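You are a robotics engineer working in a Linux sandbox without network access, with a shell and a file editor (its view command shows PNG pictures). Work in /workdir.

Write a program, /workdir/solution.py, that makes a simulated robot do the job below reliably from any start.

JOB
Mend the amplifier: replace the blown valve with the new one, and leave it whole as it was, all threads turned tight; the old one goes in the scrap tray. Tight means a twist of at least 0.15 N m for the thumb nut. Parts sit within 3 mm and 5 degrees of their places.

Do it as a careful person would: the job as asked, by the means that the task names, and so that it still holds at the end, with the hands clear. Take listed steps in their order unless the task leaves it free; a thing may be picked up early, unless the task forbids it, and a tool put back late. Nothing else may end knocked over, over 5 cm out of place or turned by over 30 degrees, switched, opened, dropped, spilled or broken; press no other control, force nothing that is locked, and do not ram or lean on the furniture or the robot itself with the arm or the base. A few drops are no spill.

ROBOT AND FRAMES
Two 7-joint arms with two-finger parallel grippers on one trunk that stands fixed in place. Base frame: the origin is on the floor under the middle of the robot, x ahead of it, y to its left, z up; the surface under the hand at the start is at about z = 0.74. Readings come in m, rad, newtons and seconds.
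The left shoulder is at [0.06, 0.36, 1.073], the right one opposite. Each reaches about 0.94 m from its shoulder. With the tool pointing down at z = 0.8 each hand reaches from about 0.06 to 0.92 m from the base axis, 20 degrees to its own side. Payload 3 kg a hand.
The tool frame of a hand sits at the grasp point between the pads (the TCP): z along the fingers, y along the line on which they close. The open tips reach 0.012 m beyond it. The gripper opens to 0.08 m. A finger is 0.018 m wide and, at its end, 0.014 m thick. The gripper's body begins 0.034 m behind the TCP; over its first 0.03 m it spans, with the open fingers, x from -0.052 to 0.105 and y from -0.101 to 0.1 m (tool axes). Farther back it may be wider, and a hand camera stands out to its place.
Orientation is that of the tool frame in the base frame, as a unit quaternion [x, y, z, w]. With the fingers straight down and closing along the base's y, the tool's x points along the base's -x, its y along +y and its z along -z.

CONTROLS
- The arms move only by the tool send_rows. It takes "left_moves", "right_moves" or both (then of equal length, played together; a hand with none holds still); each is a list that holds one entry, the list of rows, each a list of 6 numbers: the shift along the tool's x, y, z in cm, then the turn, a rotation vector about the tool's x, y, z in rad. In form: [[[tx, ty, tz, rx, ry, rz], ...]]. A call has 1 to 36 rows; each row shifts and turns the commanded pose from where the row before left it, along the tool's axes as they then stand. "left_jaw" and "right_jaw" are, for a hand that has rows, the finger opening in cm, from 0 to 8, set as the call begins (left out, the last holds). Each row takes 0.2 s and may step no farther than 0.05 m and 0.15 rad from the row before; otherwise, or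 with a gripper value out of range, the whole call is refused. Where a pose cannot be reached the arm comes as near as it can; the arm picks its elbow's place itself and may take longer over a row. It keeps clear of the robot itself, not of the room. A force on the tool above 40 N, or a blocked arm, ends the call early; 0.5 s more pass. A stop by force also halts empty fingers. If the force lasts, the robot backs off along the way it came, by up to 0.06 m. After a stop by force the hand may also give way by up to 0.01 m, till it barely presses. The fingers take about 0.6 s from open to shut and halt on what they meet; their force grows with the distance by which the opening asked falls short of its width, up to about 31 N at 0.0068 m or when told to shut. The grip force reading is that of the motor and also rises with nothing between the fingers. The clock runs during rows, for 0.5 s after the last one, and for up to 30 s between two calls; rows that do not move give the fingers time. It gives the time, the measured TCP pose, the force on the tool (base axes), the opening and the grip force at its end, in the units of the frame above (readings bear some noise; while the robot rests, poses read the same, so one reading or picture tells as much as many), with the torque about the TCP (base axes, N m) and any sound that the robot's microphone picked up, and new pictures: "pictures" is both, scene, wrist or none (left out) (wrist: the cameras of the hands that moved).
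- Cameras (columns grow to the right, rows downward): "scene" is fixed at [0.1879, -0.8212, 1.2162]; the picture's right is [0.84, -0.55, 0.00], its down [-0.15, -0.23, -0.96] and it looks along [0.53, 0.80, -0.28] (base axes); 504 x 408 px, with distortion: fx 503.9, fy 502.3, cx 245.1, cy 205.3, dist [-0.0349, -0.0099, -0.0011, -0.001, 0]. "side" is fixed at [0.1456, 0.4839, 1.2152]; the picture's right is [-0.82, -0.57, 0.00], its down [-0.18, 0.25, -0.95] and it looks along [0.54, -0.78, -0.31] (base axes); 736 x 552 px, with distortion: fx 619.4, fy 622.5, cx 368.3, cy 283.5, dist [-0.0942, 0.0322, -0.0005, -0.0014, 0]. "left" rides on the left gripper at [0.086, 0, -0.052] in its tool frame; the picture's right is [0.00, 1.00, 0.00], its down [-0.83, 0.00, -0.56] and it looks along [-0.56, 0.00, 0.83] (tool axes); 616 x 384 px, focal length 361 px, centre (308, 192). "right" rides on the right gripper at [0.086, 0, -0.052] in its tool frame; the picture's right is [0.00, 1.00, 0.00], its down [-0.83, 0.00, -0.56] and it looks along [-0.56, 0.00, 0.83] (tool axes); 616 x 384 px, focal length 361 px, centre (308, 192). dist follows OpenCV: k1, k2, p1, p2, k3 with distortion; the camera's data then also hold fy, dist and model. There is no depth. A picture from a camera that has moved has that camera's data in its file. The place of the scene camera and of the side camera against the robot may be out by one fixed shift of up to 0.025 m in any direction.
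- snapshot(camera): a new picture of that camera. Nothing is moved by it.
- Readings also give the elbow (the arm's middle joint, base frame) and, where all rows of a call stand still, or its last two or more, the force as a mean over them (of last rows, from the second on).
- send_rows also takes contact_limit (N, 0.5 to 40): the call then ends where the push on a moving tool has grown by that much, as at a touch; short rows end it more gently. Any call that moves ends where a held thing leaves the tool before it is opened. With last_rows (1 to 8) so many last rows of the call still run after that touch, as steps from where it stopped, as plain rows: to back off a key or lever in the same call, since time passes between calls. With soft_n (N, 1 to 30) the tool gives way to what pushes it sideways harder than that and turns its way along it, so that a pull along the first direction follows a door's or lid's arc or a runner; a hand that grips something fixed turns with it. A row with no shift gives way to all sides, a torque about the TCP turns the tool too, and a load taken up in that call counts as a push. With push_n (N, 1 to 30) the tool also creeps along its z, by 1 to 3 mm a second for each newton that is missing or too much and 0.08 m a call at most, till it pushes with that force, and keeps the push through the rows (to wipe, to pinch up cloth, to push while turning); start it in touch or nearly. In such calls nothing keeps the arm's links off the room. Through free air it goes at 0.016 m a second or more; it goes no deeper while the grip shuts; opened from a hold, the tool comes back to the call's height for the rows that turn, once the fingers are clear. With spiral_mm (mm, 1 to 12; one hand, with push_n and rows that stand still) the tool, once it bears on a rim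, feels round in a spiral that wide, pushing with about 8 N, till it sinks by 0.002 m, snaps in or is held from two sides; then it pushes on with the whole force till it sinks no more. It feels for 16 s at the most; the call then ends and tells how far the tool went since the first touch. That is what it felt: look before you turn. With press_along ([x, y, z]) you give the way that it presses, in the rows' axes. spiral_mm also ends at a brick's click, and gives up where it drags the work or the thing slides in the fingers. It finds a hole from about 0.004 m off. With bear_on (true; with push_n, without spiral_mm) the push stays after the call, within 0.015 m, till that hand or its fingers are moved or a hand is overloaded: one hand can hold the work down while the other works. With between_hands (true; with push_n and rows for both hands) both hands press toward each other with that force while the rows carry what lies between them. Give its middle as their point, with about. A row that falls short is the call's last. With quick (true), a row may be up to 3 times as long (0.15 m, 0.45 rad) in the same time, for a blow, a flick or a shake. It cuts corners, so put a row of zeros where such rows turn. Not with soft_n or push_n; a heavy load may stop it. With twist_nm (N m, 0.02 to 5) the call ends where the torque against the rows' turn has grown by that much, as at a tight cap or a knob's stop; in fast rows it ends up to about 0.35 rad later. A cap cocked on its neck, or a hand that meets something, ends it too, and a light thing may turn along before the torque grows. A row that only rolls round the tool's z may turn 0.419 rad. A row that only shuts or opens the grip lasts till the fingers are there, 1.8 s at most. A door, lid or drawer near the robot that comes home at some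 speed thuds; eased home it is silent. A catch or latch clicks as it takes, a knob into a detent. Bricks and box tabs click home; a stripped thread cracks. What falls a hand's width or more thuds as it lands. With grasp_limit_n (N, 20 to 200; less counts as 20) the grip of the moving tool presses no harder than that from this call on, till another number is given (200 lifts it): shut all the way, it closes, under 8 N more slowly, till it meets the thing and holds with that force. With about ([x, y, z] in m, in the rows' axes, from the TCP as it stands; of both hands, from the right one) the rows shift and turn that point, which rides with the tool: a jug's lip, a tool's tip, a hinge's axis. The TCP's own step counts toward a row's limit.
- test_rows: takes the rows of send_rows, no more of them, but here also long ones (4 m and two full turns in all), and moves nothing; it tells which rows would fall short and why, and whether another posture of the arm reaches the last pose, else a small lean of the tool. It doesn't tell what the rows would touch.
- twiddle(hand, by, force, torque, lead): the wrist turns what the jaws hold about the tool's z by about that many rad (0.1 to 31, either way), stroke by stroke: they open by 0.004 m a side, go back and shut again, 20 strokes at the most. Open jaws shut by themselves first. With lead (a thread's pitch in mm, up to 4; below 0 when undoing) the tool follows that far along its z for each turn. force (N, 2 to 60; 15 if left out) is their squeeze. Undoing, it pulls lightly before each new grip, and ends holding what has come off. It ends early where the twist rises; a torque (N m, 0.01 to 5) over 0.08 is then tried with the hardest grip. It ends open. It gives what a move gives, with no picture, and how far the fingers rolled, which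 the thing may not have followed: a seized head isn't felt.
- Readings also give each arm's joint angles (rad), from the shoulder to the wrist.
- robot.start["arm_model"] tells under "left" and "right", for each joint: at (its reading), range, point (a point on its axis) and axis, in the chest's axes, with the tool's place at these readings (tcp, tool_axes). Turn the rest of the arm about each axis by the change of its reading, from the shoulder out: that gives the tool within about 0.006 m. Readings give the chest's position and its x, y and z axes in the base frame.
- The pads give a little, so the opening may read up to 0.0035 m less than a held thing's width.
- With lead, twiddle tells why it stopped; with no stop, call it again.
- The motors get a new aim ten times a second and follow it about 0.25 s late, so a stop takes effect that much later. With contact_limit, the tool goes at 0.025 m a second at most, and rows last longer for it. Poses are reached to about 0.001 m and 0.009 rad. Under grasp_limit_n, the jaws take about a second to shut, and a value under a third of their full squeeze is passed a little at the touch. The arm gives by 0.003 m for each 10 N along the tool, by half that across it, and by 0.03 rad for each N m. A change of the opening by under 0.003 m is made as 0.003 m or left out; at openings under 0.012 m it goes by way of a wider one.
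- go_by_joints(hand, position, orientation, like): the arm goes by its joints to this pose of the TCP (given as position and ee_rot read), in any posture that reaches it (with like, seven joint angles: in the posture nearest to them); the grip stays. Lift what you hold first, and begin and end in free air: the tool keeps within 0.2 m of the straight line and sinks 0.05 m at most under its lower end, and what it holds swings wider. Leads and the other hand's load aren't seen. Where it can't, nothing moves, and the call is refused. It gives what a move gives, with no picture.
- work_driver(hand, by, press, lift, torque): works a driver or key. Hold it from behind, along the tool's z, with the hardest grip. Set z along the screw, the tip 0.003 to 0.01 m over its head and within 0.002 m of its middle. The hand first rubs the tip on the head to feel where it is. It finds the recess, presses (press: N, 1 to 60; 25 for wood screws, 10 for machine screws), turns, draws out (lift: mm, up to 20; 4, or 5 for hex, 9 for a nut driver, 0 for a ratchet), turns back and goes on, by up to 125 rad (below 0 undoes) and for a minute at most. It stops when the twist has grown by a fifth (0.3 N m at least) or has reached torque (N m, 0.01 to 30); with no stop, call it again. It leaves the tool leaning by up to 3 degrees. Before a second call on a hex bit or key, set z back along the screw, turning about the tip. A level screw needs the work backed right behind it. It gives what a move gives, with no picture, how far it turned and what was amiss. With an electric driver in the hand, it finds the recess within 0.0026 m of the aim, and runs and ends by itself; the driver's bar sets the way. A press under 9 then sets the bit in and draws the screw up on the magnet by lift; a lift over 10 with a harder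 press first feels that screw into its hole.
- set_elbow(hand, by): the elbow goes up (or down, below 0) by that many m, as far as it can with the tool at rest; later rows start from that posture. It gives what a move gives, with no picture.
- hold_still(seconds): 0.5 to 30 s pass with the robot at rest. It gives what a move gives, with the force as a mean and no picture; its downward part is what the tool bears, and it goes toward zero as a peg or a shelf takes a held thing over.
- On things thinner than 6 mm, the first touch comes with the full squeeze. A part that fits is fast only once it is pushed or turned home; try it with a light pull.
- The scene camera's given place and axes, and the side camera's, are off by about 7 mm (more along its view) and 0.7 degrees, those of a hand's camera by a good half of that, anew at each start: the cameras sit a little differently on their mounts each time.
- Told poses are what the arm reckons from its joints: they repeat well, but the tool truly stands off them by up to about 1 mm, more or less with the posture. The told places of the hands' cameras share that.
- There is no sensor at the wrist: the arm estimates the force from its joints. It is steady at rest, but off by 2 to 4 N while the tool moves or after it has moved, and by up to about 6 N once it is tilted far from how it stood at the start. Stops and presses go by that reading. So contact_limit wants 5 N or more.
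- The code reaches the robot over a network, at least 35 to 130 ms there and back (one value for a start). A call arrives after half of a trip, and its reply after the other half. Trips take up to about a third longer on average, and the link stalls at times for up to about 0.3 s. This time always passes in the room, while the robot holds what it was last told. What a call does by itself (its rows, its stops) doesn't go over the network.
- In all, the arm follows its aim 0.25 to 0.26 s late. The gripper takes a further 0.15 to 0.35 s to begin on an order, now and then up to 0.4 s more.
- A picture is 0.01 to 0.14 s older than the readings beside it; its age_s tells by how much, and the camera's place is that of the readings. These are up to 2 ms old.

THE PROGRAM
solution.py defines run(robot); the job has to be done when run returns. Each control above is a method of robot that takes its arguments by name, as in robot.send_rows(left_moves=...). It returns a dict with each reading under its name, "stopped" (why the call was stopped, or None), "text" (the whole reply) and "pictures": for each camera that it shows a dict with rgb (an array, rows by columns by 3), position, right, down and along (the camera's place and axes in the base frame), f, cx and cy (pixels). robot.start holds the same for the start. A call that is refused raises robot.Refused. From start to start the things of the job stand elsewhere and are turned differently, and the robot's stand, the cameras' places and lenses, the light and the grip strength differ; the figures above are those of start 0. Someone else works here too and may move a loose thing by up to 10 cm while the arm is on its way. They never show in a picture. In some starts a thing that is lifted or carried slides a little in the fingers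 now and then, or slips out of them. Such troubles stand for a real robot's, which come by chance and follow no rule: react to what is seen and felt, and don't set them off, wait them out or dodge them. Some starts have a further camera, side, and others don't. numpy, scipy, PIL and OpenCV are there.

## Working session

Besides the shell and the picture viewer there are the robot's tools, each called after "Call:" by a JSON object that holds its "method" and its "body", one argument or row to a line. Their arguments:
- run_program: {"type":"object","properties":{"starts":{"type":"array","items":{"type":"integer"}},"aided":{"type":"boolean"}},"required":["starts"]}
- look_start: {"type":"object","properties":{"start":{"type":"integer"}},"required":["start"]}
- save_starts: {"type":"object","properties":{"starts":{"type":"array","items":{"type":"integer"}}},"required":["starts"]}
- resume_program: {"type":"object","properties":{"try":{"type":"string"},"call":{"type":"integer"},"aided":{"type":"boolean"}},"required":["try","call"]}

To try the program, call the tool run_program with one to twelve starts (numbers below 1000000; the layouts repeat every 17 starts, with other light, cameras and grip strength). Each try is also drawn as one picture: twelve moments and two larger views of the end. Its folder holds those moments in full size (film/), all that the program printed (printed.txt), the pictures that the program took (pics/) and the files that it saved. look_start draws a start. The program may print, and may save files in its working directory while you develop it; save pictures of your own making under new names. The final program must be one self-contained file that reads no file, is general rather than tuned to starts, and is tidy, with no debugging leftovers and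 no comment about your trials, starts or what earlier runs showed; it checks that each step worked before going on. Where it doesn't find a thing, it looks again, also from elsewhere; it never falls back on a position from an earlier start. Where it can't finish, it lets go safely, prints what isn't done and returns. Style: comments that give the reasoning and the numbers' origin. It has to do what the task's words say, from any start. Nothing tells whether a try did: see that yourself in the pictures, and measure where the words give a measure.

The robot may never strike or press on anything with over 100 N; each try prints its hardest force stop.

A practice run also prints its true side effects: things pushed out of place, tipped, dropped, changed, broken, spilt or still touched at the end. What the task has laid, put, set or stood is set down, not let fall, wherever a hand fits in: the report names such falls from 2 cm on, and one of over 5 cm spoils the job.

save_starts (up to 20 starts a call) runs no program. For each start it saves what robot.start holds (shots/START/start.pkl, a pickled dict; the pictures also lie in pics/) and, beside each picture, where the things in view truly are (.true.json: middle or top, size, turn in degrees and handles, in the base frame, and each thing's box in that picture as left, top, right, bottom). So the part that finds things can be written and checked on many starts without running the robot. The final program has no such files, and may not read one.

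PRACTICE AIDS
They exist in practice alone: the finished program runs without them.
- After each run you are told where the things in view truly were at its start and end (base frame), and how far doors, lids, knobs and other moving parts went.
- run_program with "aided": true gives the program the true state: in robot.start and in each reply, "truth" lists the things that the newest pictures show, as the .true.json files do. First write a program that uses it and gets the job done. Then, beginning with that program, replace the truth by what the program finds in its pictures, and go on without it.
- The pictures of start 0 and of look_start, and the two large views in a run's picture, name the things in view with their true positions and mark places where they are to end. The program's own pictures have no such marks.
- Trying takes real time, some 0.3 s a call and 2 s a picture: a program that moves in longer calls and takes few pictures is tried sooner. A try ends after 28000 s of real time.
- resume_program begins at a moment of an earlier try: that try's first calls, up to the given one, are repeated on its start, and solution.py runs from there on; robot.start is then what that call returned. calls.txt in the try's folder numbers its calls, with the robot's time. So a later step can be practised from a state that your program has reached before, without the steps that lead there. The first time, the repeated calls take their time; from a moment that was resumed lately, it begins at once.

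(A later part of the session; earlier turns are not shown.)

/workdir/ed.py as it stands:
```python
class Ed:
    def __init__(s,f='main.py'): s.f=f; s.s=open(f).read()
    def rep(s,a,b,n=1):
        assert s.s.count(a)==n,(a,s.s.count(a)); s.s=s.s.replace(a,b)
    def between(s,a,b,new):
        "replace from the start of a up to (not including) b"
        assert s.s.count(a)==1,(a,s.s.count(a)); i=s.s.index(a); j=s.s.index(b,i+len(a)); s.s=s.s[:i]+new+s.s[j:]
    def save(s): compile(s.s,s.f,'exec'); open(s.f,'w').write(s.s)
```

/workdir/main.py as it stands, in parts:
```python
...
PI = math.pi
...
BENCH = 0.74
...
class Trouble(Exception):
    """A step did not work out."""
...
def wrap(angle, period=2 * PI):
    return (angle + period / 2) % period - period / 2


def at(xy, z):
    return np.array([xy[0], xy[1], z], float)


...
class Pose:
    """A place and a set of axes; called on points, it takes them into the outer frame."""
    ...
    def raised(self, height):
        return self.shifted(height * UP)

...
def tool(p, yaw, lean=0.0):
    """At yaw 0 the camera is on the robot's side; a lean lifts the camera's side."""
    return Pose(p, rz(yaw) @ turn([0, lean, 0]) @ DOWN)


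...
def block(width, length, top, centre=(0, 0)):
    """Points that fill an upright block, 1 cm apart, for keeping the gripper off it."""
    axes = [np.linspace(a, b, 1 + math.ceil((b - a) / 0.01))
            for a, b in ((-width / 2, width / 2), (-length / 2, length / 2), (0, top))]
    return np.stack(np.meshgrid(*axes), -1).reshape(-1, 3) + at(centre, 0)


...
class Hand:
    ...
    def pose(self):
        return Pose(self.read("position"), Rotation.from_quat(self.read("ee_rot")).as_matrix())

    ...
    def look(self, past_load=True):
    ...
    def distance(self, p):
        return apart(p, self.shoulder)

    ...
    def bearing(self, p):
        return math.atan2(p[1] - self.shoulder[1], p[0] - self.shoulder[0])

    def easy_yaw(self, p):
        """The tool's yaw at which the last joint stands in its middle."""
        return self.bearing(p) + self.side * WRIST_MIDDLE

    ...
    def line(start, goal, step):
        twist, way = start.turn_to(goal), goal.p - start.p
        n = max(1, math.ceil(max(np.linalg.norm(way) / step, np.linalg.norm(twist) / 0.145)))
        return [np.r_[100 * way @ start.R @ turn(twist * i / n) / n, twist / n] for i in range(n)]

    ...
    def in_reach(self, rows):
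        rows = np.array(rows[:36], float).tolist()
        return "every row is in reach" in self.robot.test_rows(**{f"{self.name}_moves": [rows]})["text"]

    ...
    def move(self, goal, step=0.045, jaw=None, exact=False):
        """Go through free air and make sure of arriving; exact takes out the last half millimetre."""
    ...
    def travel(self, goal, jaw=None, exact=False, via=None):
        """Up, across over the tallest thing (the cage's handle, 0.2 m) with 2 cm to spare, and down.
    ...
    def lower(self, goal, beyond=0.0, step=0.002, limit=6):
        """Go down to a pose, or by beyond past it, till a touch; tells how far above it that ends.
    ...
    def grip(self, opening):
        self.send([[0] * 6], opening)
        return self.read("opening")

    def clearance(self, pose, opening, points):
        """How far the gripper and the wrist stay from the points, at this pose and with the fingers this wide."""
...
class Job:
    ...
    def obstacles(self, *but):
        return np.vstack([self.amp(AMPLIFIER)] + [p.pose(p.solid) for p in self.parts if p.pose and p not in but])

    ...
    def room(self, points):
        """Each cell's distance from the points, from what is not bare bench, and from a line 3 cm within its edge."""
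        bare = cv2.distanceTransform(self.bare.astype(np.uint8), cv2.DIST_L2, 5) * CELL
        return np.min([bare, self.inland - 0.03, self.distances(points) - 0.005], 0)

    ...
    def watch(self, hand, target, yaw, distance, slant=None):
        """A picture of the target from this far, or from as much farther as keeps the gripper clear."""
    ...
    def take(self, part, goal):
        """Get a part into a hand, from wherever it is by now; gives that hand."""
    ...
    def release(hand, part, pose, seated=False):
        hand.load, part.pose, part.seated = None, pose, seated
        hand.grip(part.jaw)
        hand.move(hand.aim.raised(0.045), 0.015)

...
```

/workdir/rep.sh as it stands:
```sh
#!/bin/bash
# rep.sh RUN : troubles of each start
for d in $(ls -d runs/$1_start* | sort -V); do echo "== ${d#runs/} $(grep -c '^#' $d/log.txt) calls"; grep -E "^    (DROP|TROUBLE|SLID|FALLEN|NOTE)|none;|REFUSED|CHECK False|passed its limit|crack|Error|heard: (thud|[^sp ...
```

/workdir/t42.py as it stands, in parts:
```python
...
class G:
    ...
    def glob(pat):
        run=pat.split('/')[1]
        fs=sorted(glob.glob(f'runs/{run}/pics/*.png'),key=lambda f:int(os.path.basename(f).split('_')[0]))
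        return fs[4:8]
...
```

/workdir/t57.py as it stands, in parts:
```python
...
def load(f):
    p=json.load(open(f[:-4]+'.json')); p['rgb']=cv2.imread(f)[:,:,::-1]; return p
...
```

```bash
cd /workdir && python - <<'E'
from ed import Ed
e=Ed()
e.rep("""            high = hand.lower(goal, 0.003, step=0.001)
""","""            high = hand.lower(goal, 0.005, step=0.001)
""")
e.rep("""            if abs(high) < 0.002:
                break
""","""            if abs(high) < 0.002:  # or else it has met nothing, and is beside the stud
                break
""")
e.rep("""            if high < 0.003:
                return self.release(hand, part, hand.amp @ part.seat, seated=True)
            hand.move(hand.aim.raised(0.015), 0.005)
""","""            if abs(high) < 0.003:  # a part that gets lower has not met its seat
                return self.release(hand, part, hand.amp @ part.seat, seated=True)
            hand.move(hand.aim.raised(0.015), 0.005)
""")
e.save()
E
diff main.py main_056.py | head -150; grep -n "STEP\|state" runs/056_start224/printed.txt | head; python - <<'E'
import pickle,sys
sys.path.insert(0,'/workdir')
import main,numpy as np,glob
for f in sorted(glob.glob('/workdir/runs/056_*/state01.st')):
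    st=pickle.load(open(f,'rb'))
    print(f[14:26],st.get('call'),st['job']['amp'].p.round(3),round(st['job']['amp'].yaw,2),[h['amp'] is not None for h in st['hands']],[None if p['spot'] is None else p['spot'].p[:2].round(2).tolist() for p in st['parts'][:5]])
E
```

```text
443,473d442
< def rolled_nut_edges(eye):
<     """Seen nearly edge on, a nut shows the whole of its nearer face, and the near halves of its other rims."""
<     if eye[2] > 0.009:
<         return NUT.edges(eye)
<     return joined(rim(HEAD, 0.004), rim(BOSS, 0), rim(HEAD, 0.014, eye))
< 
< 
< def search_rolled(views, centre, radius):
<     """Nuts that stand on their rims on the bench, the best first: the head's middle, with the boss towards y."""
<     X, Y = np.meshgrid(*(np.arange(c - radius, c + radius, 0.002) for c in centre[:2]), indexing="ij")
<     middles = np.stack([X, Y, np.full_like(X, BENCH + HEAD / 2)], -1)
<     colour = np.mean([view.sample(brass(view) * view.usable, view.project(middles)) for view in views], 0)
<     colour, found = cv2.GaussianBlur(colour, (0, 0), 3), []
<     on_rim = Pose(R=turn([PI / 2, 0, 0])) @ Pose((0, 0, -0.009))
<     while colour.max() > 0.35 and len(found) < 6:
<         middle = middles[np.unravel_index(colour.argmax(), colour.shape)]
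<         best = max((fit(views, rolled_nut_edges, Pose(middle, rz(k * PI / 6)), (0.005, 0.005, 0.001, 0, 0, 0.2), on_rim)
<                     for k in range(12)), key=lambda pose: pose.support)
<         found.append(best @ on_rim.inv())
<         found[-1].support = best.support
<         colour[np.hypot(X - middle[0], Y - middle[1]) < HEAD] = 0
<     return sorted((pose for pose in found if pose.support > NUT.proof), key=lambda pose: -pose.support)
< 
< 
< def nut_is_there(view, guess):
<     """Shaded brass on the red retainer has faint edges: half of them count, against a fifth with no nut there."""
<     pose = fit([view], NUT.edges, guess, (0.005, 0.005, 0, 0, 0, 0))
<     top = view.project(pose(stacked(circle(0.016), [NUT.height])))
<     return pose.support > 0.35 and view.sample(brass(view), top).mean() > 0.8
< 
< 
1205,1208c1174,1176
<             if part in self.nuts:  # a plug looks much like one on its rim, but it was there from the first
<                 rolled = (found for found in search_rolled(views, target, radius)
<                           if self.bare[self.cells(found.p[None])].all() and not self.is_other_nut(part, found))
<                 pose = self.inspect_nut(hand, part, pose, next(rolled, None))
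---
>             if pose and part in self.nuts:  # from afar, one that lies boss up passes for an upright one 4 mm lower
>                 views = self.three_views(hand, pose.p, 0.17)
>                 pose = self.triangulate(views, part, pose.p, 0.012, pose.p[2] + 0.004 * np.arange(-1, 2)) or pose
1232,1247d1199
<     def inspect_nut(self, hand, part, flat, rolled):
<         """Gives the pose of a nut that lies flat, or None; one that stands on its rim is tipped onto its boss.
< 
<         From afar a nut that lies boss up, or stands on its rim, passes for an upright one 4 mm lower.
<         """
<         if not flat and not rolled:
<             return None
<         place = flat.p if flat else at(rolled.p, BENCH)
<         views = self.three_views(hand, place, 0.17)
<         flat = self.triangulate(views, part, place, 0.012, place[2] + 0.004 * np.arange(-1, 2)) or flat
<         for rolled in search_rolled(views, place, 0.015)[:1]:
<             if not flat or rolled.support > flat.support - 0.05:  # a flat one fits its own shape better by 0.1 or more
<                 part.pose = rolled.level(BENCH)
<                 self.tip_over(hand, part, at(rolled.p, BENCH + HEAD), rolled.R @ (0, 0.025, 0))
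<         return flat
< 
1249c1201
<         """If it stands on its edge, or leans on something, lay it down."""
---
>         """If it stands on its edge, or leans on something, wipe its upper edge aside so that it lies down."""
1254,1257d1205
<         self.tip_over(hand, part, crest, part.pose.R @ (0.03, 0, 0))
< 
<     def tip_over(self, hand, part, crest, way):
<         """Wipe the crest of a part that stands on edge this way, or the other if that has more of the room it needs."""
1260c1208,1209
<         ways = sorted((way, -way), key=lambda w: -min(beside.query((part.pose(part.solid) + w)[:, :2])[0].min(), 0.02))
---
>         ways = sorted((part.pose.R @ (x, 0, 0) for x in (0.03, -0.03)),  # first to the side that has more room
>                       key=lambda way: -beside.query((part.pose(part.solid) + way)[:, :2])[0].min())
1586c1535
<             if abs(high) < 0.003:  # a part that gets lower has not met its seat
---
>             if high < 0.003:
1596,1602c1545,1547
<         for swing in (0, 1.2, -1.2):
<             grip = tool(part.pose(NUT.height * UP), hand.easy_yaw(part.pose.p) + swing)
<             hand.travel(grip.raised(0.045), jaw=part.jaw, exact=True)
<             view = hand.look()
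<             if self.sight(view, part, 0.01) or nut_is_there(view, part.pose):
<                 break
<         else:
---
>         grip = tool(part.pose(NUT.height * UP), hand.easy_yaw(part.pose.p))
>         hand.travel(grip.raised(0.045), jaw=part.jaw, exact=True)
>         if not self.sight(hand.look(), part, 0.01):
1658c1603
<             high = hand.lower(goal, 0.005, step=0.001)
---
>             high = hand.lower(goal, 0.003, step=0.001)
1662c1607
<             if abs(high) < 0.002:  # or else it has met nothing, and is beside the stud
---
>             if abs(high) < 0.002:
056_start224 None [ 0.756 -0.144  0.74 ] -0.0 [False, True] [[0.6, -0.08], [0.6, -0.02], [0.61, 0.04], [0.51, 0.19], [0.41, 0.32]]
056_start225 None [ 0.707 -0.196  0.74 ] 0.0 [False, True] [[0.56, -0.16], [0.46, 0.21], [0.52, -0.2], [0.56, 0.13], [0.52, -0.37]]
056_start226 None [0.657 0.005 0.74 ] 0.0 [True, True] [[0.5, -0.1], [0.57, 0.29], [0.48, -0.04], [0.74, 0.31], [0.53, 0.18]]
056_start227 None [0.656 0.005 0.74 ] -0.0 [True, True] [[0.66, 0.29], [0.6, 0.29], [0.72, 0.29], [0.46, 0.39], [0.78, 0.33]]
056_start228 None [ 0.657 -0.145  0.74 ] -0.0 [True, True] [[0.56, 0.13], [0.66, 0.14], [0.5, 0.14], [0.41, 0.28], [0.48, -0.14]]
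056_start229 None [ 0.705 -0.195  0.74 ] 0.0 [False, True] [[0.56, -0.01], [0.62, 0.06], [0.54, -0.23], [0.56, 0.13], [0.43, 0.26]]
056_start230 None [ 0.756 -0.196  0.74 ] -0.0 [False, True] [[0.61, -0.28], [0.61, -0.17], [0.61, 0.08], [0.44, 0.22], [0.56, -0.22]]
056_start231 None [0.656 0.005 0.74 ] 0.0 [True, True] [[0.5, 0.1], [0.57, 0.29], [0.51, 0.29], [0.74, 0.31], [0.53, 0.18]]
056_start232 None [ 0.657 -0.195  0.74 ] -0.0 [True, True] [[0.51, -0.22], [0.67, 0.09], [0.59, 0.09], [0.43, 0.23], [0.53, -0.15]]
056_start233 None [0.656 0.004 0.74 ] -0.0 [True, True] [[0.66, 0.29], [0.6, 0.29], [0.72, 0.29], [0.71, -0.19], [0.53, 0.19]]
056_start234 None [0.706 0.055 0.74 ] -0.0 [True, True] [[0.71, 0.33], [0.65, 0.33], [0.55, 0.14], [0.49, 0.39], [0.58, 0.23]]
056_start235 None [ 0.656 -0.095  0.74 ] 0.0 [True, True] [[0.5, -0.19], [0.66, 0.18], [0.72, 0.19], [0.46, 0.38], [0.52, -0.09]]
```

```bash
cd /workdir && cat > stub_rim2.py <<'E'
import sys; sys.path.insert(0,'/workdir')
import wrap, main, numpy as np, math, functools, time
from main import *
def run(robot):
    rng=np.random.default_rng(int(time.time())%100000)
    def say(j,*a): print('    NOTE',*a,file=j.hands[0].robot.log); print(*a)
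    def truth(j,hand):
        T=[t for t in hand.robot.truth if t['name']=='thumb nut' and t['centre'][2]<0.85]
        return [(t['centre'],t['yaw'],t['tilt']) for t in T]
    def stand(j):
        part=j.cage_nuts[0]; hand=j.take(part,part.spot)
        pts=np.vstack([j.obstacles(part),j.clutter]); room=j.room(pts)
        cells=np.argwhere((room>0.02)&(j.inland>0.1)); rng.shuffle(cells); n=0
        for i,k in cells:
            p=np.array([j.X[i,k],j.Y[i,k],BENCH+0.062])
            if not 0.45<hand.distance(p)<0.74: continue
            way=hand.bearing(p)+rng.uniform(-1.2,1.2); pose=tool(p,way+PI,1.5)
            if hand.clearance(pose,0.04,pts)<0.015 or hand.clearance(pose.raised(0.05),0.04,pts)<0.015: continue
            if hand.clearance(pose,0.04,block(0.6,0.6,0)+at(p,BENCH))<0.004: continue
            n+=1
            if n>12: break
            upright,above=tool(at(p,BENCH+0.32),pose.yaw),pose.raised(0.2)
            hand.travel(upright)
            if not hand.in_reach(hand.line(hand.aim,above,0.045)+hand.line(above,pose,0.045)): continue
            hand.move(above); hand.lower(pose,step=0.01,limit=8)
            hand.load=None; part.pose=Pose(hand.pose.p-[0,0,0.014]); part.lost=True; part.seated=False
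            hand.grip(0.04); hand.move(above,0.025); hand.move(upright); hand.look()
            say(j,'stood at',p.round(3),round(math.degrees(way)),truth(j,hand)); return
        say(j,'no place'); raise Trouble('no place')
    def after(j):
        h=j.active; h.look(); say(j,'after',truth(j,h),j.cage_nuts[0].pose.p.round(4))
    def steps(j):
        out=[('prep',j.prepare)]
        for _ in range(3): out+=[('stand',lambda:stand(j)),('aside',functools.partial(j.put_aside,j.cage_nuts[0])),('after',lambda:after(j))]
        return out+[('x',lambda:None)]*5
    main.Job.steps=steps
    wrap.run(robot)
E
cp stub_rim2.py solution.py; python -c "import solution"
```

```text
(no output)
```

Call:
{"method": "run_program", "body": {
  "starts": [0,3,5,11],
  "aided": true
}}

```text
start 0: the program crashed; ended at 0 s after 0 calls; force stops 0; side effects: none; picture: runs/058_start0/film.png
truly, at the start (base frame, m): valve retainer middle [0.706, -0.195, 0.884], turned -90.0 degrees; valve cage middle [0.706, -0.195, 0.864], turned -90.0 degrees; valve middle [0.706, -0.15, 0.837], turned -90.0 degrees; valve middle [0.554, -0.271, 0.794], turned -101.0 degrees; thumb nut middle [0.706, -0.195, 0.895], turned -90.0 degrees; thumb nut middle [0.706, -0.094, 0.922], turned -90.0 degrees; thumb nut middle [0.706, -0.296, 0.922], turned -90.0 degrees; blown valve middle [0.706, -0.24, 0.837], turned -90.0 degrees; scrap top [0.565, -0.108, 0.744], turned -78.0 degrees; valve holder middle [0.554, -0.271, 0.751], turned -101.0 degrees; diffuser block middle [0.591, -0.483, 0.781], turned -96.0 degrees; diffuser block middle [0.515, -0.485, 0.757], turned -90.0 degrees; scrap tray middle [0.565, -0.108, 0.757], turned -78.0 degrees; diffuser block middle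 [0.667, -0.483, 0.781], turned -91.0 degrees; diffuser block middle [0.515, -0.56, 0.757], turned -84.0 degrees; diffuser block middle [0.588, -0.56, 0.769], turned -87.0 degrees
truly, at the end (base frame, m): valve retainer middle [0.706, -0.195, 0.884], turned -90.0 degrees; valve cage middle [0.706, -0.195, 0.864], turned -90.0 degrees; valve middle [0.706, -0.15, 0.837], turned -90.0 degrees; valve middle [0.554, -0.271, 0.794], turned -101.0 degrees; thumb nut middle [0.706, -0.195, 0.895], turned -90.0 degrees; thumb nut middle [0.706, -0.094, 0.922], turned -90.0 degrees; thumb nut middle [0.706, -0.296, 0.922], turned -90.0 degrees; blown valve middle [0.706, -0.24, 0.837], turned -90.0 degrees; scrap top [0.565, -0.108, 0.744], turned -78.0 degrees; valve holder middle [0.554, -0.271, 0.751], turned -101.0 degrees; diffuser block middle [0.591, -0.483, 0.781], turned -96.0 degrees; diffuser block middle [0.515, -0.485, 0.757], turned -90.0 degrees; scrap tray middle [0.565, -0.108, 0.757], turned -78.0 degrees; diffuser block middle [0.667, -0.483, 0.781], turned -91.0 degrees; diffuser block middle [0.515, -0.56, 0.757], turned -84.0 degrees; diffuser block middle [0.588, -0.56, 0.769], turned -87.0 degrees
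Traceback (most recent call last):
  File "solution.py", line 37, in run
    wrap.run(robot)
    ^^^^^^^^
AttributeError: 'function' object has no attribute 'run'

start 3: the program crashed; ended at 0 s after 0 calls; force stops 0; side effects: none; picture: runs/058_start3/film.png
truly, at the start (base frame, m): valve retainer middle [0.756, -0.145, 0.884], turned -90.0 degrees; valve cage middle [0.756, -0.145, 0.864], turned -90.0 degrees; valve middle [0.756, -0.1, 0.837], turned -90.0 degrees; valve middle [0.611, -0.35, 0.794], turned -82.0 degrees; thumb nut middle [0.756, -0.145, 0.895], turned -90.0 degrees; thumb nut middle [0.756, -0.044, 0.922], turned -90.0 degrees; thumb nut middle [0.756, -0.246, 0.922], turned -90.0 degrees; blown valve middle [0.756, -0.19, 0.837], turned -90.0 degrees; scrap top [0.621, -0.216, 0.744], turned -20.0 degrees; red plug middle [0.654, 0.256, 0.746], turned 90.0 degrees; red plug middle [0.654, 0.294, 0.746], turned 90.0 degrees; diffuser block middle [0.641, -0.433, 0.781], turned -96.0 degrees; valve holder middle [0.611, -0.35, 0.751], turned -82.0 degrees; red patch lead middle [0.753, 0.275, 0.743]; diffuser block middle [0.565, -0.435, 0.757], turned -90.0 degrees; orange plug middle [0.654, 0.328, 0.746], turned 90.0 degrees
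truly, at the end (base frame, m): valve retainer middle [0.756, -0.145, 0.884], turned -90.0 degrees; valve cage middle [0.756, -0.145, 0.864], turned -90.0 degrees; valve middle [0.756, -0.1, 0.837], turned -90.0 degrees; valve middle [0.611, -0.35, 0.794], turned -82.0 degrees; thumb nut middle [0.756, -0.145, 0.895], turned -90.0 degrees; thumb nut middle [0.756, -0.044, 0.922], turned -90.0 degrees; thumb nut middle [0.756, -0.246, 0.922], turned -90.0 degrees; blown valve middle [0.756, -0.19, 0.837], turned -90.0 degrees; scrap top [0.621, -0.216, 0.744], turned -20.0 degrees; red plug middle [0.654, 0.256, 0.746], turned 90.0 degrees; red plug middle [0.654, 0.294, 0.746], turned 90.0 degrees; diffuser block middle [0.641, -0.433, 0.781], turned -96.0 degrees; valve holder middle [0.611, -0.35, 0.751], turned -82.0 degrees; red patch lead middle [0.753, 0.275, 0.743]; diffuser block middle [0.565, -0.435, 0.757], turned -90.0 degrees; orange plug middle [0.654, 0.328, 0.746], turned 90.0 degrees
Traceback (most recent call last):
  File "solution.py", line 37, in run
    wrap.run(robot)
    ^^^^^^^^
AttributeError: 'function' object has no attribute 'run'

start 5: the program crashed; ended at 0 s after 0 calls; force stops 0; side effects: none; picture: runs/058_start5/film.png
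truly, at the start (base frame, m): valve retainer middle [0.656, 0.005, 0.884], turned -90.0 degrees; valve cage middle [0.656, 0.005, 0.864], turned -90.0 degrees; valve middle [0.656, 0.05, 0.837], turned -90.0 degrees; valve middle [0.631, -0.196, 0.794], turned -113.0 degrees; thumb nut middle [0.656, 0.005, 0.895], turned -90.0 degrees; thumb nut middle [0.656, 0.106, 0.922], turned -90.0 degrees; thumb nut middle [0.656, -0.096, 0.922], turned -90.0 degrees; blown valve middle [0.656, -0.04, 0.837], turned -90.0 degrees; scrap top [0.497, 0.06, 0.744], turned -94.0 degrees; diffuser block middle [0.541, -0.283, 0.781], turned -96.0 degrees; diffuser block middle [0.617, -0.283, 0.781], turned -91.0 degrees; diffuser block middle [0.693, -0.28, 0.793], turned -95.0 degrees; diffuser block middle [0.538, -0.36, 0.769], turned -87.0 degrees; diffuser block middle [0.465, -0.285, 0.757], turned -90.0 degrees; diffuser block middle [0.465, -0.36, 0.757], turned -84.0 degrees; diffuser block middle [0.538, -0.435, 0.757], turned -95.0 degrees
truly, at the end (base frame, m): valve retainer middle [0.656, 0.005, 0.884], turned -90.0 degrees; valve cage middle [0.656, 0.005, 0.864], turned -90.0 degrees; valve middle [0.656, 0.05, 0.837], turned -90.0 degrees; valve middle [0.631, -0.196, 0.794], turned -113.0 degrees; thumb nut middle [0.656, 0.005, 0.895], turned -90.0 degrees; thumb nut middle [0.656, 0.106, 0.922], turned -90.0 degrees; thumb nut middle [0.656, -0.096, 0.922], turned -90.0 degrees; blown valve middle [0.656, -0.04, 0.837], turned -90.0 degrees; scrap top [0.497, 0.06, 0.744], turned -94.0 degrees; diffuser block middle [0.541, -0.283, 0.781], turned -96.0 degrees; diffuser block middle [0.617, -0.283, 0.781], turned -91.0 degrees; diffuser block middle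 [0.693, -0.28, 0.793], turned -95.0 degrees; diffuser block middle [0.538, -0.36, 0.769], turned -87.0 degrees; diffuser block middle [0.465, -0.285, 0.757], turned -90.0 degrees; diffuser block middle [0.465, -0.36, 0.757], turned -84.0 degrees; diffuser block middle [0.538, -0.435, 0.757], turned -95.0 degrees
Traceback (most recent call last):
  File "solution.py", line 37, in run
    wrap.run(robot)
    ^^^^^^^^
AttributeError: 'function' object has no attribute 'run'

start 11: the program crashed; ended at 0 s after 0 calls; force stops 0; side effects: none; picture: runs/058_start11/film.png
truly, at the start (base frame, m): valve retainer middle [0.656, -0.195, 0.884], turned -90.0 degrees; valve cage middle [0.656, -0.195, 0.864], turned -90.0 degrees; valve middle [0.656, -0.15, 0.837], turned -90.0 degrees; valve middle [0.494, -0.334, 0.794], turned -93.0 degrees; thumb nut middle [0.656, -0.195, 0.895], turned -90.0 degrees; thumb nut middle [0.656, -0.094, 0.922], turned -90.0 degrees; thumb nut middle [0.656, -0.296, 0.922], turned -90.0 degrees; blown valve middle [0.656, -0.24, 0.837], turned -90.0 degrees; scrap top [0.498, -0.041, 0.744], turned -82.0 degrees; diffuser block middle [0.541, -0.483, 0.781], turned -96.0 degrees; red patch lead middle [0.653, 0.225, 0.743]; diffuser block middle [0.617, -0.483, 0.781], turned -91.0 degrees; diffuser block middle [0.693, -0.48, 0.793], turned -95.0 degrees; red plug middle [0.554, 0.206, 0.746], turned 90.0 degrees; red plug middle [0.554, 0.244, 0.746], turned 90.0 degrees; valve holder middle [0.494, -0.334, 0.751], turned -93.0 degrees
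truly, at the end (base frame, m): valve retainer middle [0.656, -0.195, 0.884], turned -90.0 degrees; valve cage middle [0.656, -0.195, 0.864], turned -90.0 degrees; valve middle [0.656, -0.15, 0.837], turned -90.0 degrees; valve middle [0.494, -0.334, 0.794], turned -93.0 degrees; thumb nut middle [0.656, -0.195, 0.895], turned -90.0 degrees; thumb nut middle [0.656, -0.094, 0.922], turned -90.0 degrees; thumb nut middle [0.656, -0.296, 0.922], turned -90.0 degrees; blown valve middle [0.656, -0.24, 0.837], turned -90.0 degrees; scrap top [0.498, -0.041, 0.744], turned -82.0 degrees; diffuser block middle [0.541, -0.483, 0.781], turned -96.0 degrees; red patch lead middle [0.653, 0.225, 0.743]; diffuser block middle [0.617, -0.483, 0.781], turned -91.0 degrees; diffuser block middle [0.693, -0.48, 0.793], turned -95.0 degrees; red plug middle [0.554, 0.206, 0.746], turned 90.0 degrees; red plug middle [0.554, 0.244, 0.746], turned 90.0 degrees; valve holder middle [0.494, -0.334, 0.751], turned -93.0 degrees
Traceback (most recent call last):
  File "solution.py", line 37, in run
    wrap.run(robot)
    ^^^^^^^^
AttributeError: 'function' object has no attribute 'run'
```

```bash
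cd /workdir && sed -i 's/^from main import \*/from main import *\nimport wrap/' stub_rim2.py && cp stub_rim2.py solution.py; python -c "import solution; print(solution.wrap)"
```

```text
<module 'wrap' from '/workdir/wrap.py'>
```

Call:
{"method": "run_program", "body": {
  "starts": [0,3,5,11],
  "aided": true
}}

```text
start 0: the program ran to its end; ended at 1438 s after 1013 calls; force stops 0; side effects: none; picture: runs/059_start0/film.png
truly, at the start (base frame, m): valve retainer middle [0.706, -0.195, 0.884], turned -90.0 degrees; valve cage middle [0.706, -0.195, 0.864], turned -90.0 degrees; valve middle [0.706, -0.15, 0.837], turned -90.0 degrees; valve middle [0.554, -0.271, 0.794], turned -101.0 degrees; thumb nut middle [0.706, -0.195, 0.895], turned -90.0 degrees; thumb nut middle [0.706, -0.094, 0.922], turned -90.0 degrees; thumb nut middle [0.706, -0.296, 0.922], turned -90.0 degrees; blown valve middle [0.706, -0.24, 0.837], turned -90.0 degrees; scrap top [0.565, -0.108, 0.744], turned -78.0 degrees; valve holder middle [0.554, -0.271, 0.751], turned -101.0 degrees; diffuser block middle [0.591, -0.483, 0.781], turned -96.0 degrees; diffuser block middle [0.515, -0.485, 0.757], turned -90.0 degrees; scrap tray middle [0.565, -0.108, 0.757], turned -78.0 degrees; diffuser block middle [0.667, -0.483, 0.781], turned -91.0 degrees; diffuser block middle [0.515, -0.56, 0.757], turned -84.0 degrees; diffuser block middle [0.588, -0.56, 0.769], turned -87.0 degrees
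truly, at the end (base frame, m): valve retainer middle [0.706, -0.195, 0.884], turned -90.0 degrees; valve cage middle [0.706, -0.195, 0.864], turned -90.0 degrees; valve middle [0.706, -0.15, 0.837], turned -90.0 degrees; valve middle [0.554, -0.271, 0.794], turned -101.0 degrees; thumb nut middle [0.706, -0.195, 0.895], turned -90.0 degrees; thumb nut middle [0.706, -0.094, 0.922], turned -90.0 degrees; thumb nut middle [0.601, 0.09, 0.747], turned -4.0 degrees; blown valve middle [0.706, -0.24, 0.837], turned -90.0 degrees; scrap top [0.565, -0.108, 0.744], turned -78.0 degrees
stood at [0.45  0.22  0.802] -6 []
Trying again: the right cage nut lay upside down.
after [([0.601, 0.09, 0.747], 20.0, 0)] [0.6  0.09 0.74]
stood at [0.515 0.175 0.802] 4 []
Trying again: the right cage nut lay upside down.
Trying again: the right cage nut slipped out of the fingers.
after [([0.601, 0.089, 0.747], 165.0, 0)] [0.6  0.09 0.74]
Trying again: the right cage nut slipped out of the fingers.
Trying again: the right cage nut lay upside down.
stood at [0.59  0.1   0.802] 4 []
Trying again: the right cage nut lay upside down.
after [([0.601, 0.09, 0.747], -4.0, 0)] [0.6  0.09 0.74]
The new valve is in, and the amplifier is closed and tight.

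start 3: the program ran to its end; ended at 1049 s after 724 calls; force stops 0; side effects: none; picture: runs/059_start3/film.png
truly, at the start (base frame, m): valve retainer middle [0.756, -0.145, 0.884], turned -90.0 degrees; valve cage middle [0.756, -0.145, 0.864], turned -90.0 degrees; valve middle [0.756, -0.1, 0.837], turned -90.0 degrees; valve middle [0.611, -0.35, 0.794], turned -82.0 degrees; thumb nut middle [0.756, -0.145, 0.895], turned -90.0 degrees; thumb nut middle [0.756, -0.044, 0.922], turned -90.0 degrees; thumb nut middle [0.756, -0.246, 0.922], turned -90.0 degrees; blown valve middle [0.756, -0.19, 0.837], turned -90.0 degrees; scrap top [0.621, -0.216, 0.744], turned -20.0 degrees; red plug middle [0.654, 0.256, 0.746], turned 90.0 degrees; red plug middle [0.654, 0.294, 0.746], turned 90.0 degrees; diffuser block middle [0.641, -0.433, 0.781], turned -96.0 degrees; valve holder middle [0.611, -0.35, 0.751], turned -82.0 degrees; red patch lead middle [0.753, 0.275, 0.743]; diffuser block middle [0.565, -0.435, 0.757], turned -90.0 degrees; orange plug middle [0.654, 0.328, 0.746], turned 90.0 degrees
truly, at the end (base frame, m): valve retainer middle [0.756, -0.145, 0.884], turned -90.0 degrees; valve cage middle [0.756, -0.145, 0.864], turned -90.0 degrees; valve middle [0.756, -0.1, 0.837], turned -90.0 degrees; valve middle [0.611, -0.35, 0.794], turned -82.0 degrees; thumb nut middle [0.756, -0.145, 0.895], turned -90.0 degrees; thumb nut middle [0.756, -0.044, 0.922], turned -90.0 degrees; thumb nut middle [0.599, -0.03, 0.747], turned 174.0 degrees; blown valve middle [0.756, -0.19, 0.837], turned -90.0 degrees; scrap top [0.621, -0.216, 0.744], turned -20.0 degrees
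stood at [0.635 0.06  0.802] -22 [([0.617, 0.068, 0.747], 10.0, 180)]
Trying again: the right cage nut lay upside down.
after [([0.6, -0.029, 0.747], -104.0, 0)] [ 0.6  -0.03  0.74]
stood at [ 0.61  -0.005  0.802] -31 [([0.598, -0.004, 0.747], 171.0, 180)]
Trying again: the right cage nut lay upside down.
after [([0.6, -0.03, 0.747], 101.0, 0)] [ 0.6  -0.03  0.74]
stood at [ 0.655 -0.06   0.802] -31 [([0.638, -0.048, 0.747], -10.0, 180)]
Trying again: the right cage nut lay upside down.
after [([0.599, -0.03, 0.747], 174.0, 0)] [ 0.6  -0.03  0.74]
The new valve is in, and the amplifier is closed and tight.

start 5: the program ran to its end; ended at 1195 s after 837 calls; force stops 0; side effects: none; picture: runs/059_start5/film.png
truly, at the start (base frame, m): valve retainer middle [0.656, 0.005, 0.884], turned -90.0 degrees; valve cage middle [0.656, 0.005, 0.864], turned -90.0 degrees; valve middle [0.656, 0.05, 0.837], turned -90.0 degrees; valve middle [0.631, -0.196, 0.794], turned -113.0 degrees; thumb nut middle [0.656, 0.005, 0.895], turned -90.0 degrees; thumb nut middle [0.656, 0.106, 0.922], turned -90.0 degrees; thumb nut middle [0.656, -0.096, 0.922], turned -90.0 degrees; blown valve middle [0.656, -0.04, 0.837], turned -90.0 degrees; scrap top [0.497, 0.06, 0.744], turned -94.0 degrees; diffuser block middle [0.541, -0.283, 0.781], turned -96.0 degrees; diffuser block middle [0.617, -0.283, 0.781], turned -91.0 degrees; diffuser block middle [0.693, -0.28, 0.793], turned -95.0 degrees; diffuser block middle [0.538, -0.36, 0.769], turned -87.0 degrees; diffuser block middle [0.465, -0.285, 0.757], turned -90.0 degrees; diffuser block middle [0.465, -0.36, 0.757], turned -84.0 degrees; diffuser block middle [0.538, -0.435, 0.757], turned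 -95.0 degrees
truly, at the end (base frame, m): valve retainer middle [0.656, 0.005, 0.884], turned -90.0 degrees; valve cage middle [0.656, 0.005, 0.864], turned -90.0 degrees; valve middle [0.656, 0.05, 0.837], turned -90.0 degrees; valve middle [0.631, -0.196, 0.794], turned -113.0 degrees; thumb nut middle [0.656, 0.005, 0.895], turned -90.0 degrees; thumb nut middle [0.656, 0.106, 0.922], turned -90.0 degrees; thumb nut middle [0.501, -0.1, 0.747], turned -64.0 degrees; blown valve middle [0.656, -0.04, 0.837], turned -90.0 degrees; scrap top [0.497, 0.06, 0.744], turned -94.0 degrees; diffuser block middle [0.465, -0.51, 0.757], turned -85.0 degrees
stood at [ 0.54  -0.14   0.802] -12 [([0.522, -0.137, 0.747], 34.0, 180)]
Trying again: the right cage nut lay upside down.
after [([0.501, -0.099, 0.747], 85.0, 0)] [ 0.5  -0.1   0.74]
stood at [ 0.52  -0.135  0.802] -13 [([0.504, -0.131, 0.747], 22.0, 180)]
Trying again: the right cage nut lay upside down.
after [([0.501, -0.1, 0.747], -109.0, 0)] [ 0.5  -0.1   0.74]
stood at [ 0.535 -0.155  0.802] -30 [([0.523, -0.147, 0.747], -161.0, 180)]
Trying again: the right cage nut lay upside down.
after [([0.501, -0.1, 0.747], -64.0, 0)] [ 0.5  -0.1   0.74]
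The new valve is in, and the amplifier is closed and tight.

start 11: the program ran to its end; ended at 1158 s after 828 calls; force stops 0; side effects: none; picture: runs/059_start11/film.png
truly, at the start (base frame, m): valve retainer middle [0.656, -0.195, 0.884], turned -90.0 degrees; valve cage middle [0.656, -0.195, 0.864], turned -90.0 degrees; valve middle [0.656, -0.15, 0.837], turned -90.0 degrees; valve middle [0.494, -0.334, 0.794], turned -93.0 degrees; thumb nut middle [0.656, -0.195, 0.895], turned -90.0 degrees; thumb nut middle [0.656, -0.094, 0.922], turned -90.0 degrees; thumb nut middle [0.656, -0.296, 0.922], turned -90.0 degrees; blown valve middle [0.656, -0.24, 0.837], turned -90.0 degrees; scrap top [0.498, -0.041, 0.744], turned -82.0 degrees; diffuser block middle [0.541, -0.483, 0.781], turned -96.0 degrees; red patch lead middle [0.653, 0.225, 0.743]; diffuser block middle [0.617, -0.483, 0.781], turned -91.0 degrees; diffuser block middle [0.693, -0.48, 0.793], turned -95.0 degrees; red plug middle [0.554, 0.206, 0.746], turned 90.0 degrees; red plug middle [0.554, 0.244, 0.746], turned 90.0 degrees; valve holder middle [0.494, -0.334, 0.751], turned -93.0 degrees
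truly, at the end (base frame, m): valve retainer middle [0.656, -0.195, 0.884], turned -90.0 degrees; valve cage middle [0.656, -0.195, 0.864], turned -90.0 degrees; valve middle [0.656, -0.15, 0.837], turned -90.0 degrees; valve middle [0.494, -0.334, 0.794], turned -93.0 degrees; thumb nut middle [0.656, -0.195, 0.895], turned -90.0 degrees; thumb nut middle [0.656, -0.094, 0.922], turned -90.0 degrees; thumb nut middle [0.489, -0.2, 0.747], turned -164.0 degrees; blown valve middle [0.656, -0.24, 0.837], turned -90.0 degrees; scrap top [0.498, -0.041, 0.744], turned -82.0 degrees; diffuser block middle [0.465, -0.56, 0.757], turned -84.0 degrees; diffuser block middle [0.465, -0.71, 0.757], turned -85.0 degrees; diffuser block middle [0.465, -0.485, 0.757], turned -90.0 degrees
stood at [0.385 0.17  0.802] 19 []
Trying again: the right cage nut lay upside down.
after [([0.49, -0.2, 0.747], -117.0, 0)] [ 0.49 -0.2   0.74]
stood at [0.425 0.24  0.802] 20 []
Trying again: the right cage nut lay upside down.
after [([0.49, -0.2, 0.747], 41.0, 0)] [ 0.49 -0.2   0.74]
stood at [0.47  0.15  0.802] 8 [([0.452, 0.148, 0.747], 73.0, 180)]
Trying again: the right cage nut lay upside down.
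after [([0.489, -0.2, 0.747], -164.0, 0)] [ 0.49 -0.2   0.74]
The new valve is in, and the amplifier is closed and tight.
```

```bash
cd /workdir && cp main_056.py solution.py && cmp solution.py main_056.py && grep -n "attempt>lower\|NOTE\|attempt>grip" runs/059_start5/log.txt | cut -c1-260 | head -20; ./rep.sh 059 170 30 | head -80
```

```text
246:#200 t=295 r attempt>lower contact_limit=8 p=[0.541, -0.1404, 0.8021] yaw=2.938 q7=-2.62 q=-1.2,-1.7,2.3,2.2,1.6,-0.5 el=0.97 F=[-1.9, 1.2, -1.9] Tz=-0.35 o=0.0234 g=37.3 
247:#201 t=296 r attempt>grip jaw=4.0 p=[0.541, -0.1405, 0.8021] yaw=2.938 q7=-2.62 q=-1.2,-1.7,2.3,2.2,1.6,-0.5 el=0.97 F=[-1.7, 1.5, -1.1] Tz=-0.36 o=0.0394 g=0.1 
251:    NOTE stood at [ 0.54  -0.14   0.802] -12 [([0.522, -0.137, 0.747], 34.0, 180)]
438:    NOTE after [([0.501, -0.099, 0.747], 85.0, 0)] [ 0.5  -0.1   0.74]
479:#443 t=642 r attempt>lower contact_limit=8 p=[0.5207, -0.1351, 0.802] yaw=2.918 q7=-0.18 q=0.4,0.7,0.3,2.4,-2.2,1.6 el=1.27 F=[-2.1, 1.2, -2.4] Tz=-0.27 o=0.0238 g=38.2 
480:#444 t=644 r attempt>grip jaw=4.0 p=[0.5205, -0.135, 0.8018] yaw=2.918 q7=-0.18 q=0.4,0.7,0.3,2.4,-2.2,1.6 el=1.27 F=[-2.0, 1.5, -1.6] Tz=-0.31 o=0.0398 g=0.1 
484:    NOTE stood at [ 0.52  -0.135  0.802] -13 [([0.504, -0.131, 0.747], 22.0, 180)]
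652:    NOTE after [([0.501, -0.1, 0.747], -109.0, 0)] [ 0.5  -0.1   0.74]
692:#665 t=959 r attempt>lower contact_limit=8 p=[0.5352, -0.1544, 0.802] yaw=2.629 q7=-0.21 q=0.6,0.7,0.2,2.3,-1.9,1.6 el=1.26 F=[-2.2, 1.3, -1.1] Tz=-0.1 o=0.0238 g=38.6 
693:#666 t=961 r attempt>grip jaw=4.0 p=[0.5351, -0.1545, 0.802] yaw=2.627 q7=-0.21 q=0.6,0.7,0.2,2.3,-1.9,1.6 el=1.26 F=[-1.9, 1.2, -1.1] Tz=-0.12 o=0.0398 g=0.0 
697:    NOTE stood at [ 0.535 -0.155  0.802] -30 [([0.523, -0.147, 0.747], -161.0, 180)]
855:    NOTE after [([0.501, -0.1, 0.747], -64.0, 0)] [ 0.5  -0.1   0.74]
== 059_start0 866 calls
    NOTE stood at [0.45  0.22  0.802] -6 []
    FALLEN right cage nut at [0.4338, 0.2236, 0.747] yaw -0.0 tilt 0.0
    SLID right cage nut #237 attempt>put_aside>take>turn_over>move z=1.090 d=[-0.0, -0.1, -0.7] tilt 180->0 o=0.024
    TROUBLE the right cage nut lay upside down
    SIGHT right cage nut none; truth [([0.706, -0.195, 0.895], 0), ([0.706, -0.094, 0.922], 0), ([0.54, 0.096, 0.747], 0)]
    NOTE after [([0.601, 0.09, 0.747], 20.0, 0)] [0.6  0.09 0.74]
    NOTE stood at [0.515 0.175 0.802] 4 []
    FALLEN right cage nut at [0.495, 0.1737, 0.747] yaw -0.0 tilt 0.0
    SLID right cage nut #484 attempt>put_aside>take>turn_over>move z=1.090 d=[0.2, 0.1, 0.7] tilt 179->0 o=0.0235
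    TROUBLE the right cage nut lay upside down
#560 t=796 r attempt>put_aside>set_down>carry>travel>rise>move  p=[0.6008, 0.0904, 0.9354] F=[-1.1, -1.9, -0.3] o=0.0 heard: thud | stopped in row 6 (right hand): the hel
    SLID right cage nut #560 ut_aside>set_down>carry>travel>rise>move z=0.935 d=[-0.4, 1.0, 181.5] tilt 1->-0 o=0.0
    TROUBLE the right cage nut slipped out of the fingers
    FALLEN right cage nut at [0.5993, 0.0908, 0.747] yaw 0.0 tilt 0.0 ERR [-0.7, 0.8, 0.0] yaw 60.0 truetilt 0
    NOTE after [([0.601, 0.089, 0.747], 165.0, 0)] [0.6  0.09 0.74]
    TROUBLE the right cage nut slipped out of the fingers
    FALLEN right cage nut at [0.5944, 0.0917, 0.747] yaw -0.0 tilt 0.0
    SLID right cage nut #742 attempt>take>turn_over>move z=1.091 d=[-0.1, -0.1, -0.2] tilt 179->-1 o=0.024
    TROUBLE the right cage nut lay upside down
    NOTE stood at [0.59  0.1   0.802] 4 []
    FALLEN right cage nut at [0.5699, 0.0995, 0.747] yaw -0.0 tilt 0.0
    SLID right cage nut #911 attempt>put_aside>take>turn_over>move z=1.090 d=[-0.2, 0.3, 0.6] tilt 180->1 o=0.0242
    TROUBLE the right cage nut lay upside down
    NOTE after [([0.601, 0.09, 0.747], -4.0, 0)] [0.6  0.09 0.74]
== 059_start3 623 calls
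    TROUBLE there is no room for the cage
    NOTE stood at [0.635 0.06  0.802] -22 [([0.617, 0.068, 0.747], 10.0, 180)]
    FALLEN right cage nut at [0.6165, 0.0677, 0.747] yaw -0.0 tilt 0.0 ERR [-0.5, -0.3, 0.0] yaw -100.0 truetilt 180
    SLID right cage nut #214 attempt>put_aside>take>turn_over>move z=1.091 d=[-0.7, 0.1, -0.2] tilt 179->-1 o=0.0235
    SIGHT right cage nut none; truth [([0.756, -0.145, 0.895], 0), ([0.756, -0.044, 0.922], 0), ([0.6, -0.03, 0.747], 0)]
    TROUBLE the right cage nut lay upside down
    NOTE after [([0.6, -0.029, 0.747], -104.0, 0)] [ 0.6  -0.03  0.74]
    SIGHT right cage nut none; truth [([0.756, -0.145, 0.895], 0), ([0.756, -0.044, 0.922], 0), ([0.565, -0.104, 0.747], 0)]
    SIGHT right cage nut none; truth [([0.756, -0.145, 0.895], 0), ([0.756, -0.044, 0.922], 0), ([0.565, -0.104, 0.747], 0)]
    NOTE stood at [ 0.61  -0.005  0.802] -31 [([0.598, -0.004, 0.747], 171.0, 180)]
    FALLEN right cage nut at [0.5974, -0.0043, 0.747] yaw -0.0 tilt 0.0 ERR [-0.6, -0.3, 0.0] yaw 99.0 truetilt 180
    SLID right cage nut #432 attempt>put_aside>take>turn_over>move z=1.090 d=[0.2, 0.9, 0.2] tilt 180->0 o=0.0235
    SIGHT right cage nut none; truth [([0.756, -0.145, 0.895], 0), ([0.756, -0.044, 0.922], 0), ([0.6, -0.03, 0.747], 0)]
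    TROUBLE the right cage nut lay upside down
    NOTE after [([0.6, -0.03, 0.747], 101.0, 0)] [ 0.6  -0.03  0.74]
    NOTE stood at [ 0.655 -0.06   0.802] -31 [([0.638, -0.048, 0.747], -10.0, 180)]
    FALLEN right cage nut at [0.6372, -0.0495, 0.747] yaw -0.0 tilt 0.0 ERR [-0.8, -1.5, 0.0] yaw -80.0 truetilt 180
    SLID right cage nut #624 attempt>put_aside>take>turn_over>move z=1.090 d=[-0.3, -0.4, -0.2] tilt 180->-1 o=0.0238
    SIGHT right cage nut none; truth [([0.756, -0.145, 0.895], 0), ([0.756, -0.044, 0.922], 0), ([0.6, -0.031, 0.747], 0)]
    TROUBLE the right cage nut lay upside down
    NOTE after [([0.599, -0.03, 0.747], 174.0, 0)] [ 0.6  -0.03  0.74]
== 059_start5 736 calls
    NOTE stood at [ 0.54  -0.14   0.802] -12 [([0.522, -0.137, 0.747], 34.0, 180)]
    FALLEN right cage nut at [0.5208, -0.1371, 0.747] yaw -0.0 tilt 0.0 ERR [-1.2, -0.1, 0.0] yaw -124.0 truetilt 180
    SLID right cage nut #261 attempt>put_aside>take>turn_over>move z=1.091 d=[-0.0, -0.1, 0.7] tilt 180->0 o=0.0242
    TROUBLE the right cage nut lay upside down
    SIGHT right cage nut none; truth [([0.656, 0.005, 0.895], 0), ([0.656, 0.106, 0.922], 0), ([0.459, -0.136, 0.747], 0)]
    NOTE after [([0.501, -0.099, 0.747], 85.0, 0)] [ 0.5  -0.1   0.74]
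    NOTE stood at [ 0.52  -0.135  0.802] -13 [([0.504, -0.131, 0.747], 22.0, 180)]
    FALLEN right cage nut at [0.5024, -0.1313, 0.747] yaw -0.0 tilt 0.0 ERR [-1.6, -0.3, 0.0] yaw -112.0 truetilt 180
    SLID right cage nut #521 attempt>put_aside>take>turn_over>move z=1.090 d=[0.1, 0.6, 0.2] tilt 180->0 o=0.0238
    TROUBLE the right cage nut lay upside down
    NOTE after [([0.501, -0.1, 0.747], -109.0, 0)] [ 0.5  -0.1   0.74]
    NOTE stood at [ 0.535 -0.155  0.802] -30 [([0.523, -0.147, 0.747], -161.0, 180)]
    FALLEN right cage nut at [0.5214, -0.1476, 0.747] yaw -0.0 tilt 0.0 ERR [-1.6, -0.6, 0.0] yaw 71.0 truetilt 180
    SLID right cage nut #728 attempt>put_aside>take>turn_over>move z=1.091 d=[0.2, -0.1, -0.6] tilt 180->0 o=0.0242
    TROUBLE the right cage nut lay upside down
    NOTE after [([0.501, -0.1, 0.747], -64.0, 0)] [ 0.5  -0.1   0.74]
== 059_start11 724 calls
#76 REFUSED attempt>prepare>calibrate>sight>travel>swing go_by_joints it found no way there; nothing moved [0.6155508051603943, -0.2343823854603533, 1.0930445765660426]
    TROUBLE the left hand did not get to [ 0.616 -0.234  1.093]: out of reach
#89 REFUSED attempt>prepare>calibrate>sight>travel>swing go_by_joints it found no way there; nothing moved [0.6413211862444214, -0.1941016835871528, 1.0265693222380294]
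    TROUBLE the left hand did not get to [ 0.641 -0.194  1.027]: out of reach
    TROUBLE there is no room for the retainer
    NOTE stood at [0.385 0.17  0.802] 19 []
    FALLEN right cage nut at [0.3749, 0.166, 0.747] yaw -0.0 tilt 0.0
    SLID right cage nut #282 attempt>put_aside>take>turn_over>move z=1.090 d=[0.8, -0.2, -0.0] tilt 180->0 o=0.0235
    TROUBLE the right cage nut lay upside down
    NOTE after [([0.49, -0.2, 0.747], -117.0, 0)] [ 0.49 -0.2   0.74]
    NOTE stood at [0.425 0.24  0.802] 20 []
    FALLEN right cage nut at [0.4136, 0.2346, 0.747] yaw -0.0 tilt 0.0
    SLID right cage nut #500 attempt>put_aside>take>turn_over>move z=1.090 d=[1.0, 0.2, -0.1] tilt 180->0 o=0.0239
    TROUBLE the right cage nut lay upside down
    NOTE after [([0.49, -0.2, 0.747], 41.0, 0)] [ 0.49 -0.2   0.74]
```

```bash
cd /workdir && cat > stub_rim2.py <<'E'
import sys; sys.path.insert(0,'/workdir')
import main, numpy as np, math, functools, time
from main import *
import wrap
def run(robot):
    rng=np.random.default_rng(int(time.time()+1e5*robot.start['left_position'][0])%100000)
    S=dict(lean=float(rng.uniform(1.15,1.35)))
    def say(j,*a): print('    NOTE',*a,file=j.hands[0].robot.log); print(*a)
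    def truth(j,hand):
        T=[t for t in hand.robot.truth if t['name']=='thumb nut' and t['centre'][2]<0.85]
        return [(t['centre'],t['yaw'],t['tilt']) for t in T]
    def stand(j):
        part=j.cage_nuts[0]; hand=j.take(part,part.spot); lean=S['lean']
        pts=np.vstack([j.obstacles(part),j.clutter]); room=j.room(pts)
        cells=np.argwhere((room>0.02)&(j.inland>0.1)); rng.shuffle(cells); n=0
        for i,k in cells:
            p=np.array([j.X[i,k],j.Y[i,k],BENCH+0.02])
            if not 0.45<hand.distance(p)<0.74: continue
            way=hand.bearing(p)+rng.uniform(-1.2,1.2); pose=tool(p,way+PI,lean)
            if hand.clearance(pose.raised(0.05),0.04,pts)<0.015: continue
            floor=block(0.6,0.6,0)+at(p,BENCH)
            while hand.clearance(pose,0.04,floor)<0.003: pose=pose.raised(0.003)
            if hand.clearance(pose,0.04,pts)<0.015: continue
            n+=1
            if n>12: break
            upright,above=tool(at(p,BENCH+0.32),pose.yaw),pose.raised(0.2)
            hand.travel(upright)
            if not hand.in_reach(hand.line(hand.aim,above,0.045)+hand.line(above,pose,0.045)): continue
            hand.move(above); hand.lower(pose,step=0.01,limit=8)
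            hand.load=None; part.pose=Pose(hand.pose.p-[0,0,0.014]); part.lost=True; part.seated=False
            hand.grip(0.04); hand.move(above,0.025); hand.move(upright); j.watch(hand,at(p,BENCH),hand.easy_yaw(p),0.33)
            T=truth(j,hand); say(j,'stood at',pose.p.round(3),round(math.degrees(way)),'lean',round(lean,2),T)
            if T: S['lean']+=0.06 if T[0][2]<45 else -0.1 if T[0][2]>135 else 0
            return
        say(j,'no place'); raise Trouble('no place')
    def after(j):
        h=j.active; h.look(); say(j,'after',truth(j,h),j.cage_nuts[0].pose.p.round(4))
    def steps(j):
        out=[('prep',j.prepare)]
        for _ in range(4): out+=[('stand',lambda:stand(j)),('aside',functools.partial(j.put_aside,j.cage_nuts[0])),('after',lambda:after(j))]
        return out+[('x',lambda:None)]*2
    main.Job.steps=steps
    wrap.run(robot)
E
cp stub_rim2.py solution.py; python -c "import solution; print(solution.wrap)"
```

```text
<module 'wrap' from '/workdir/wrap.py'>
```

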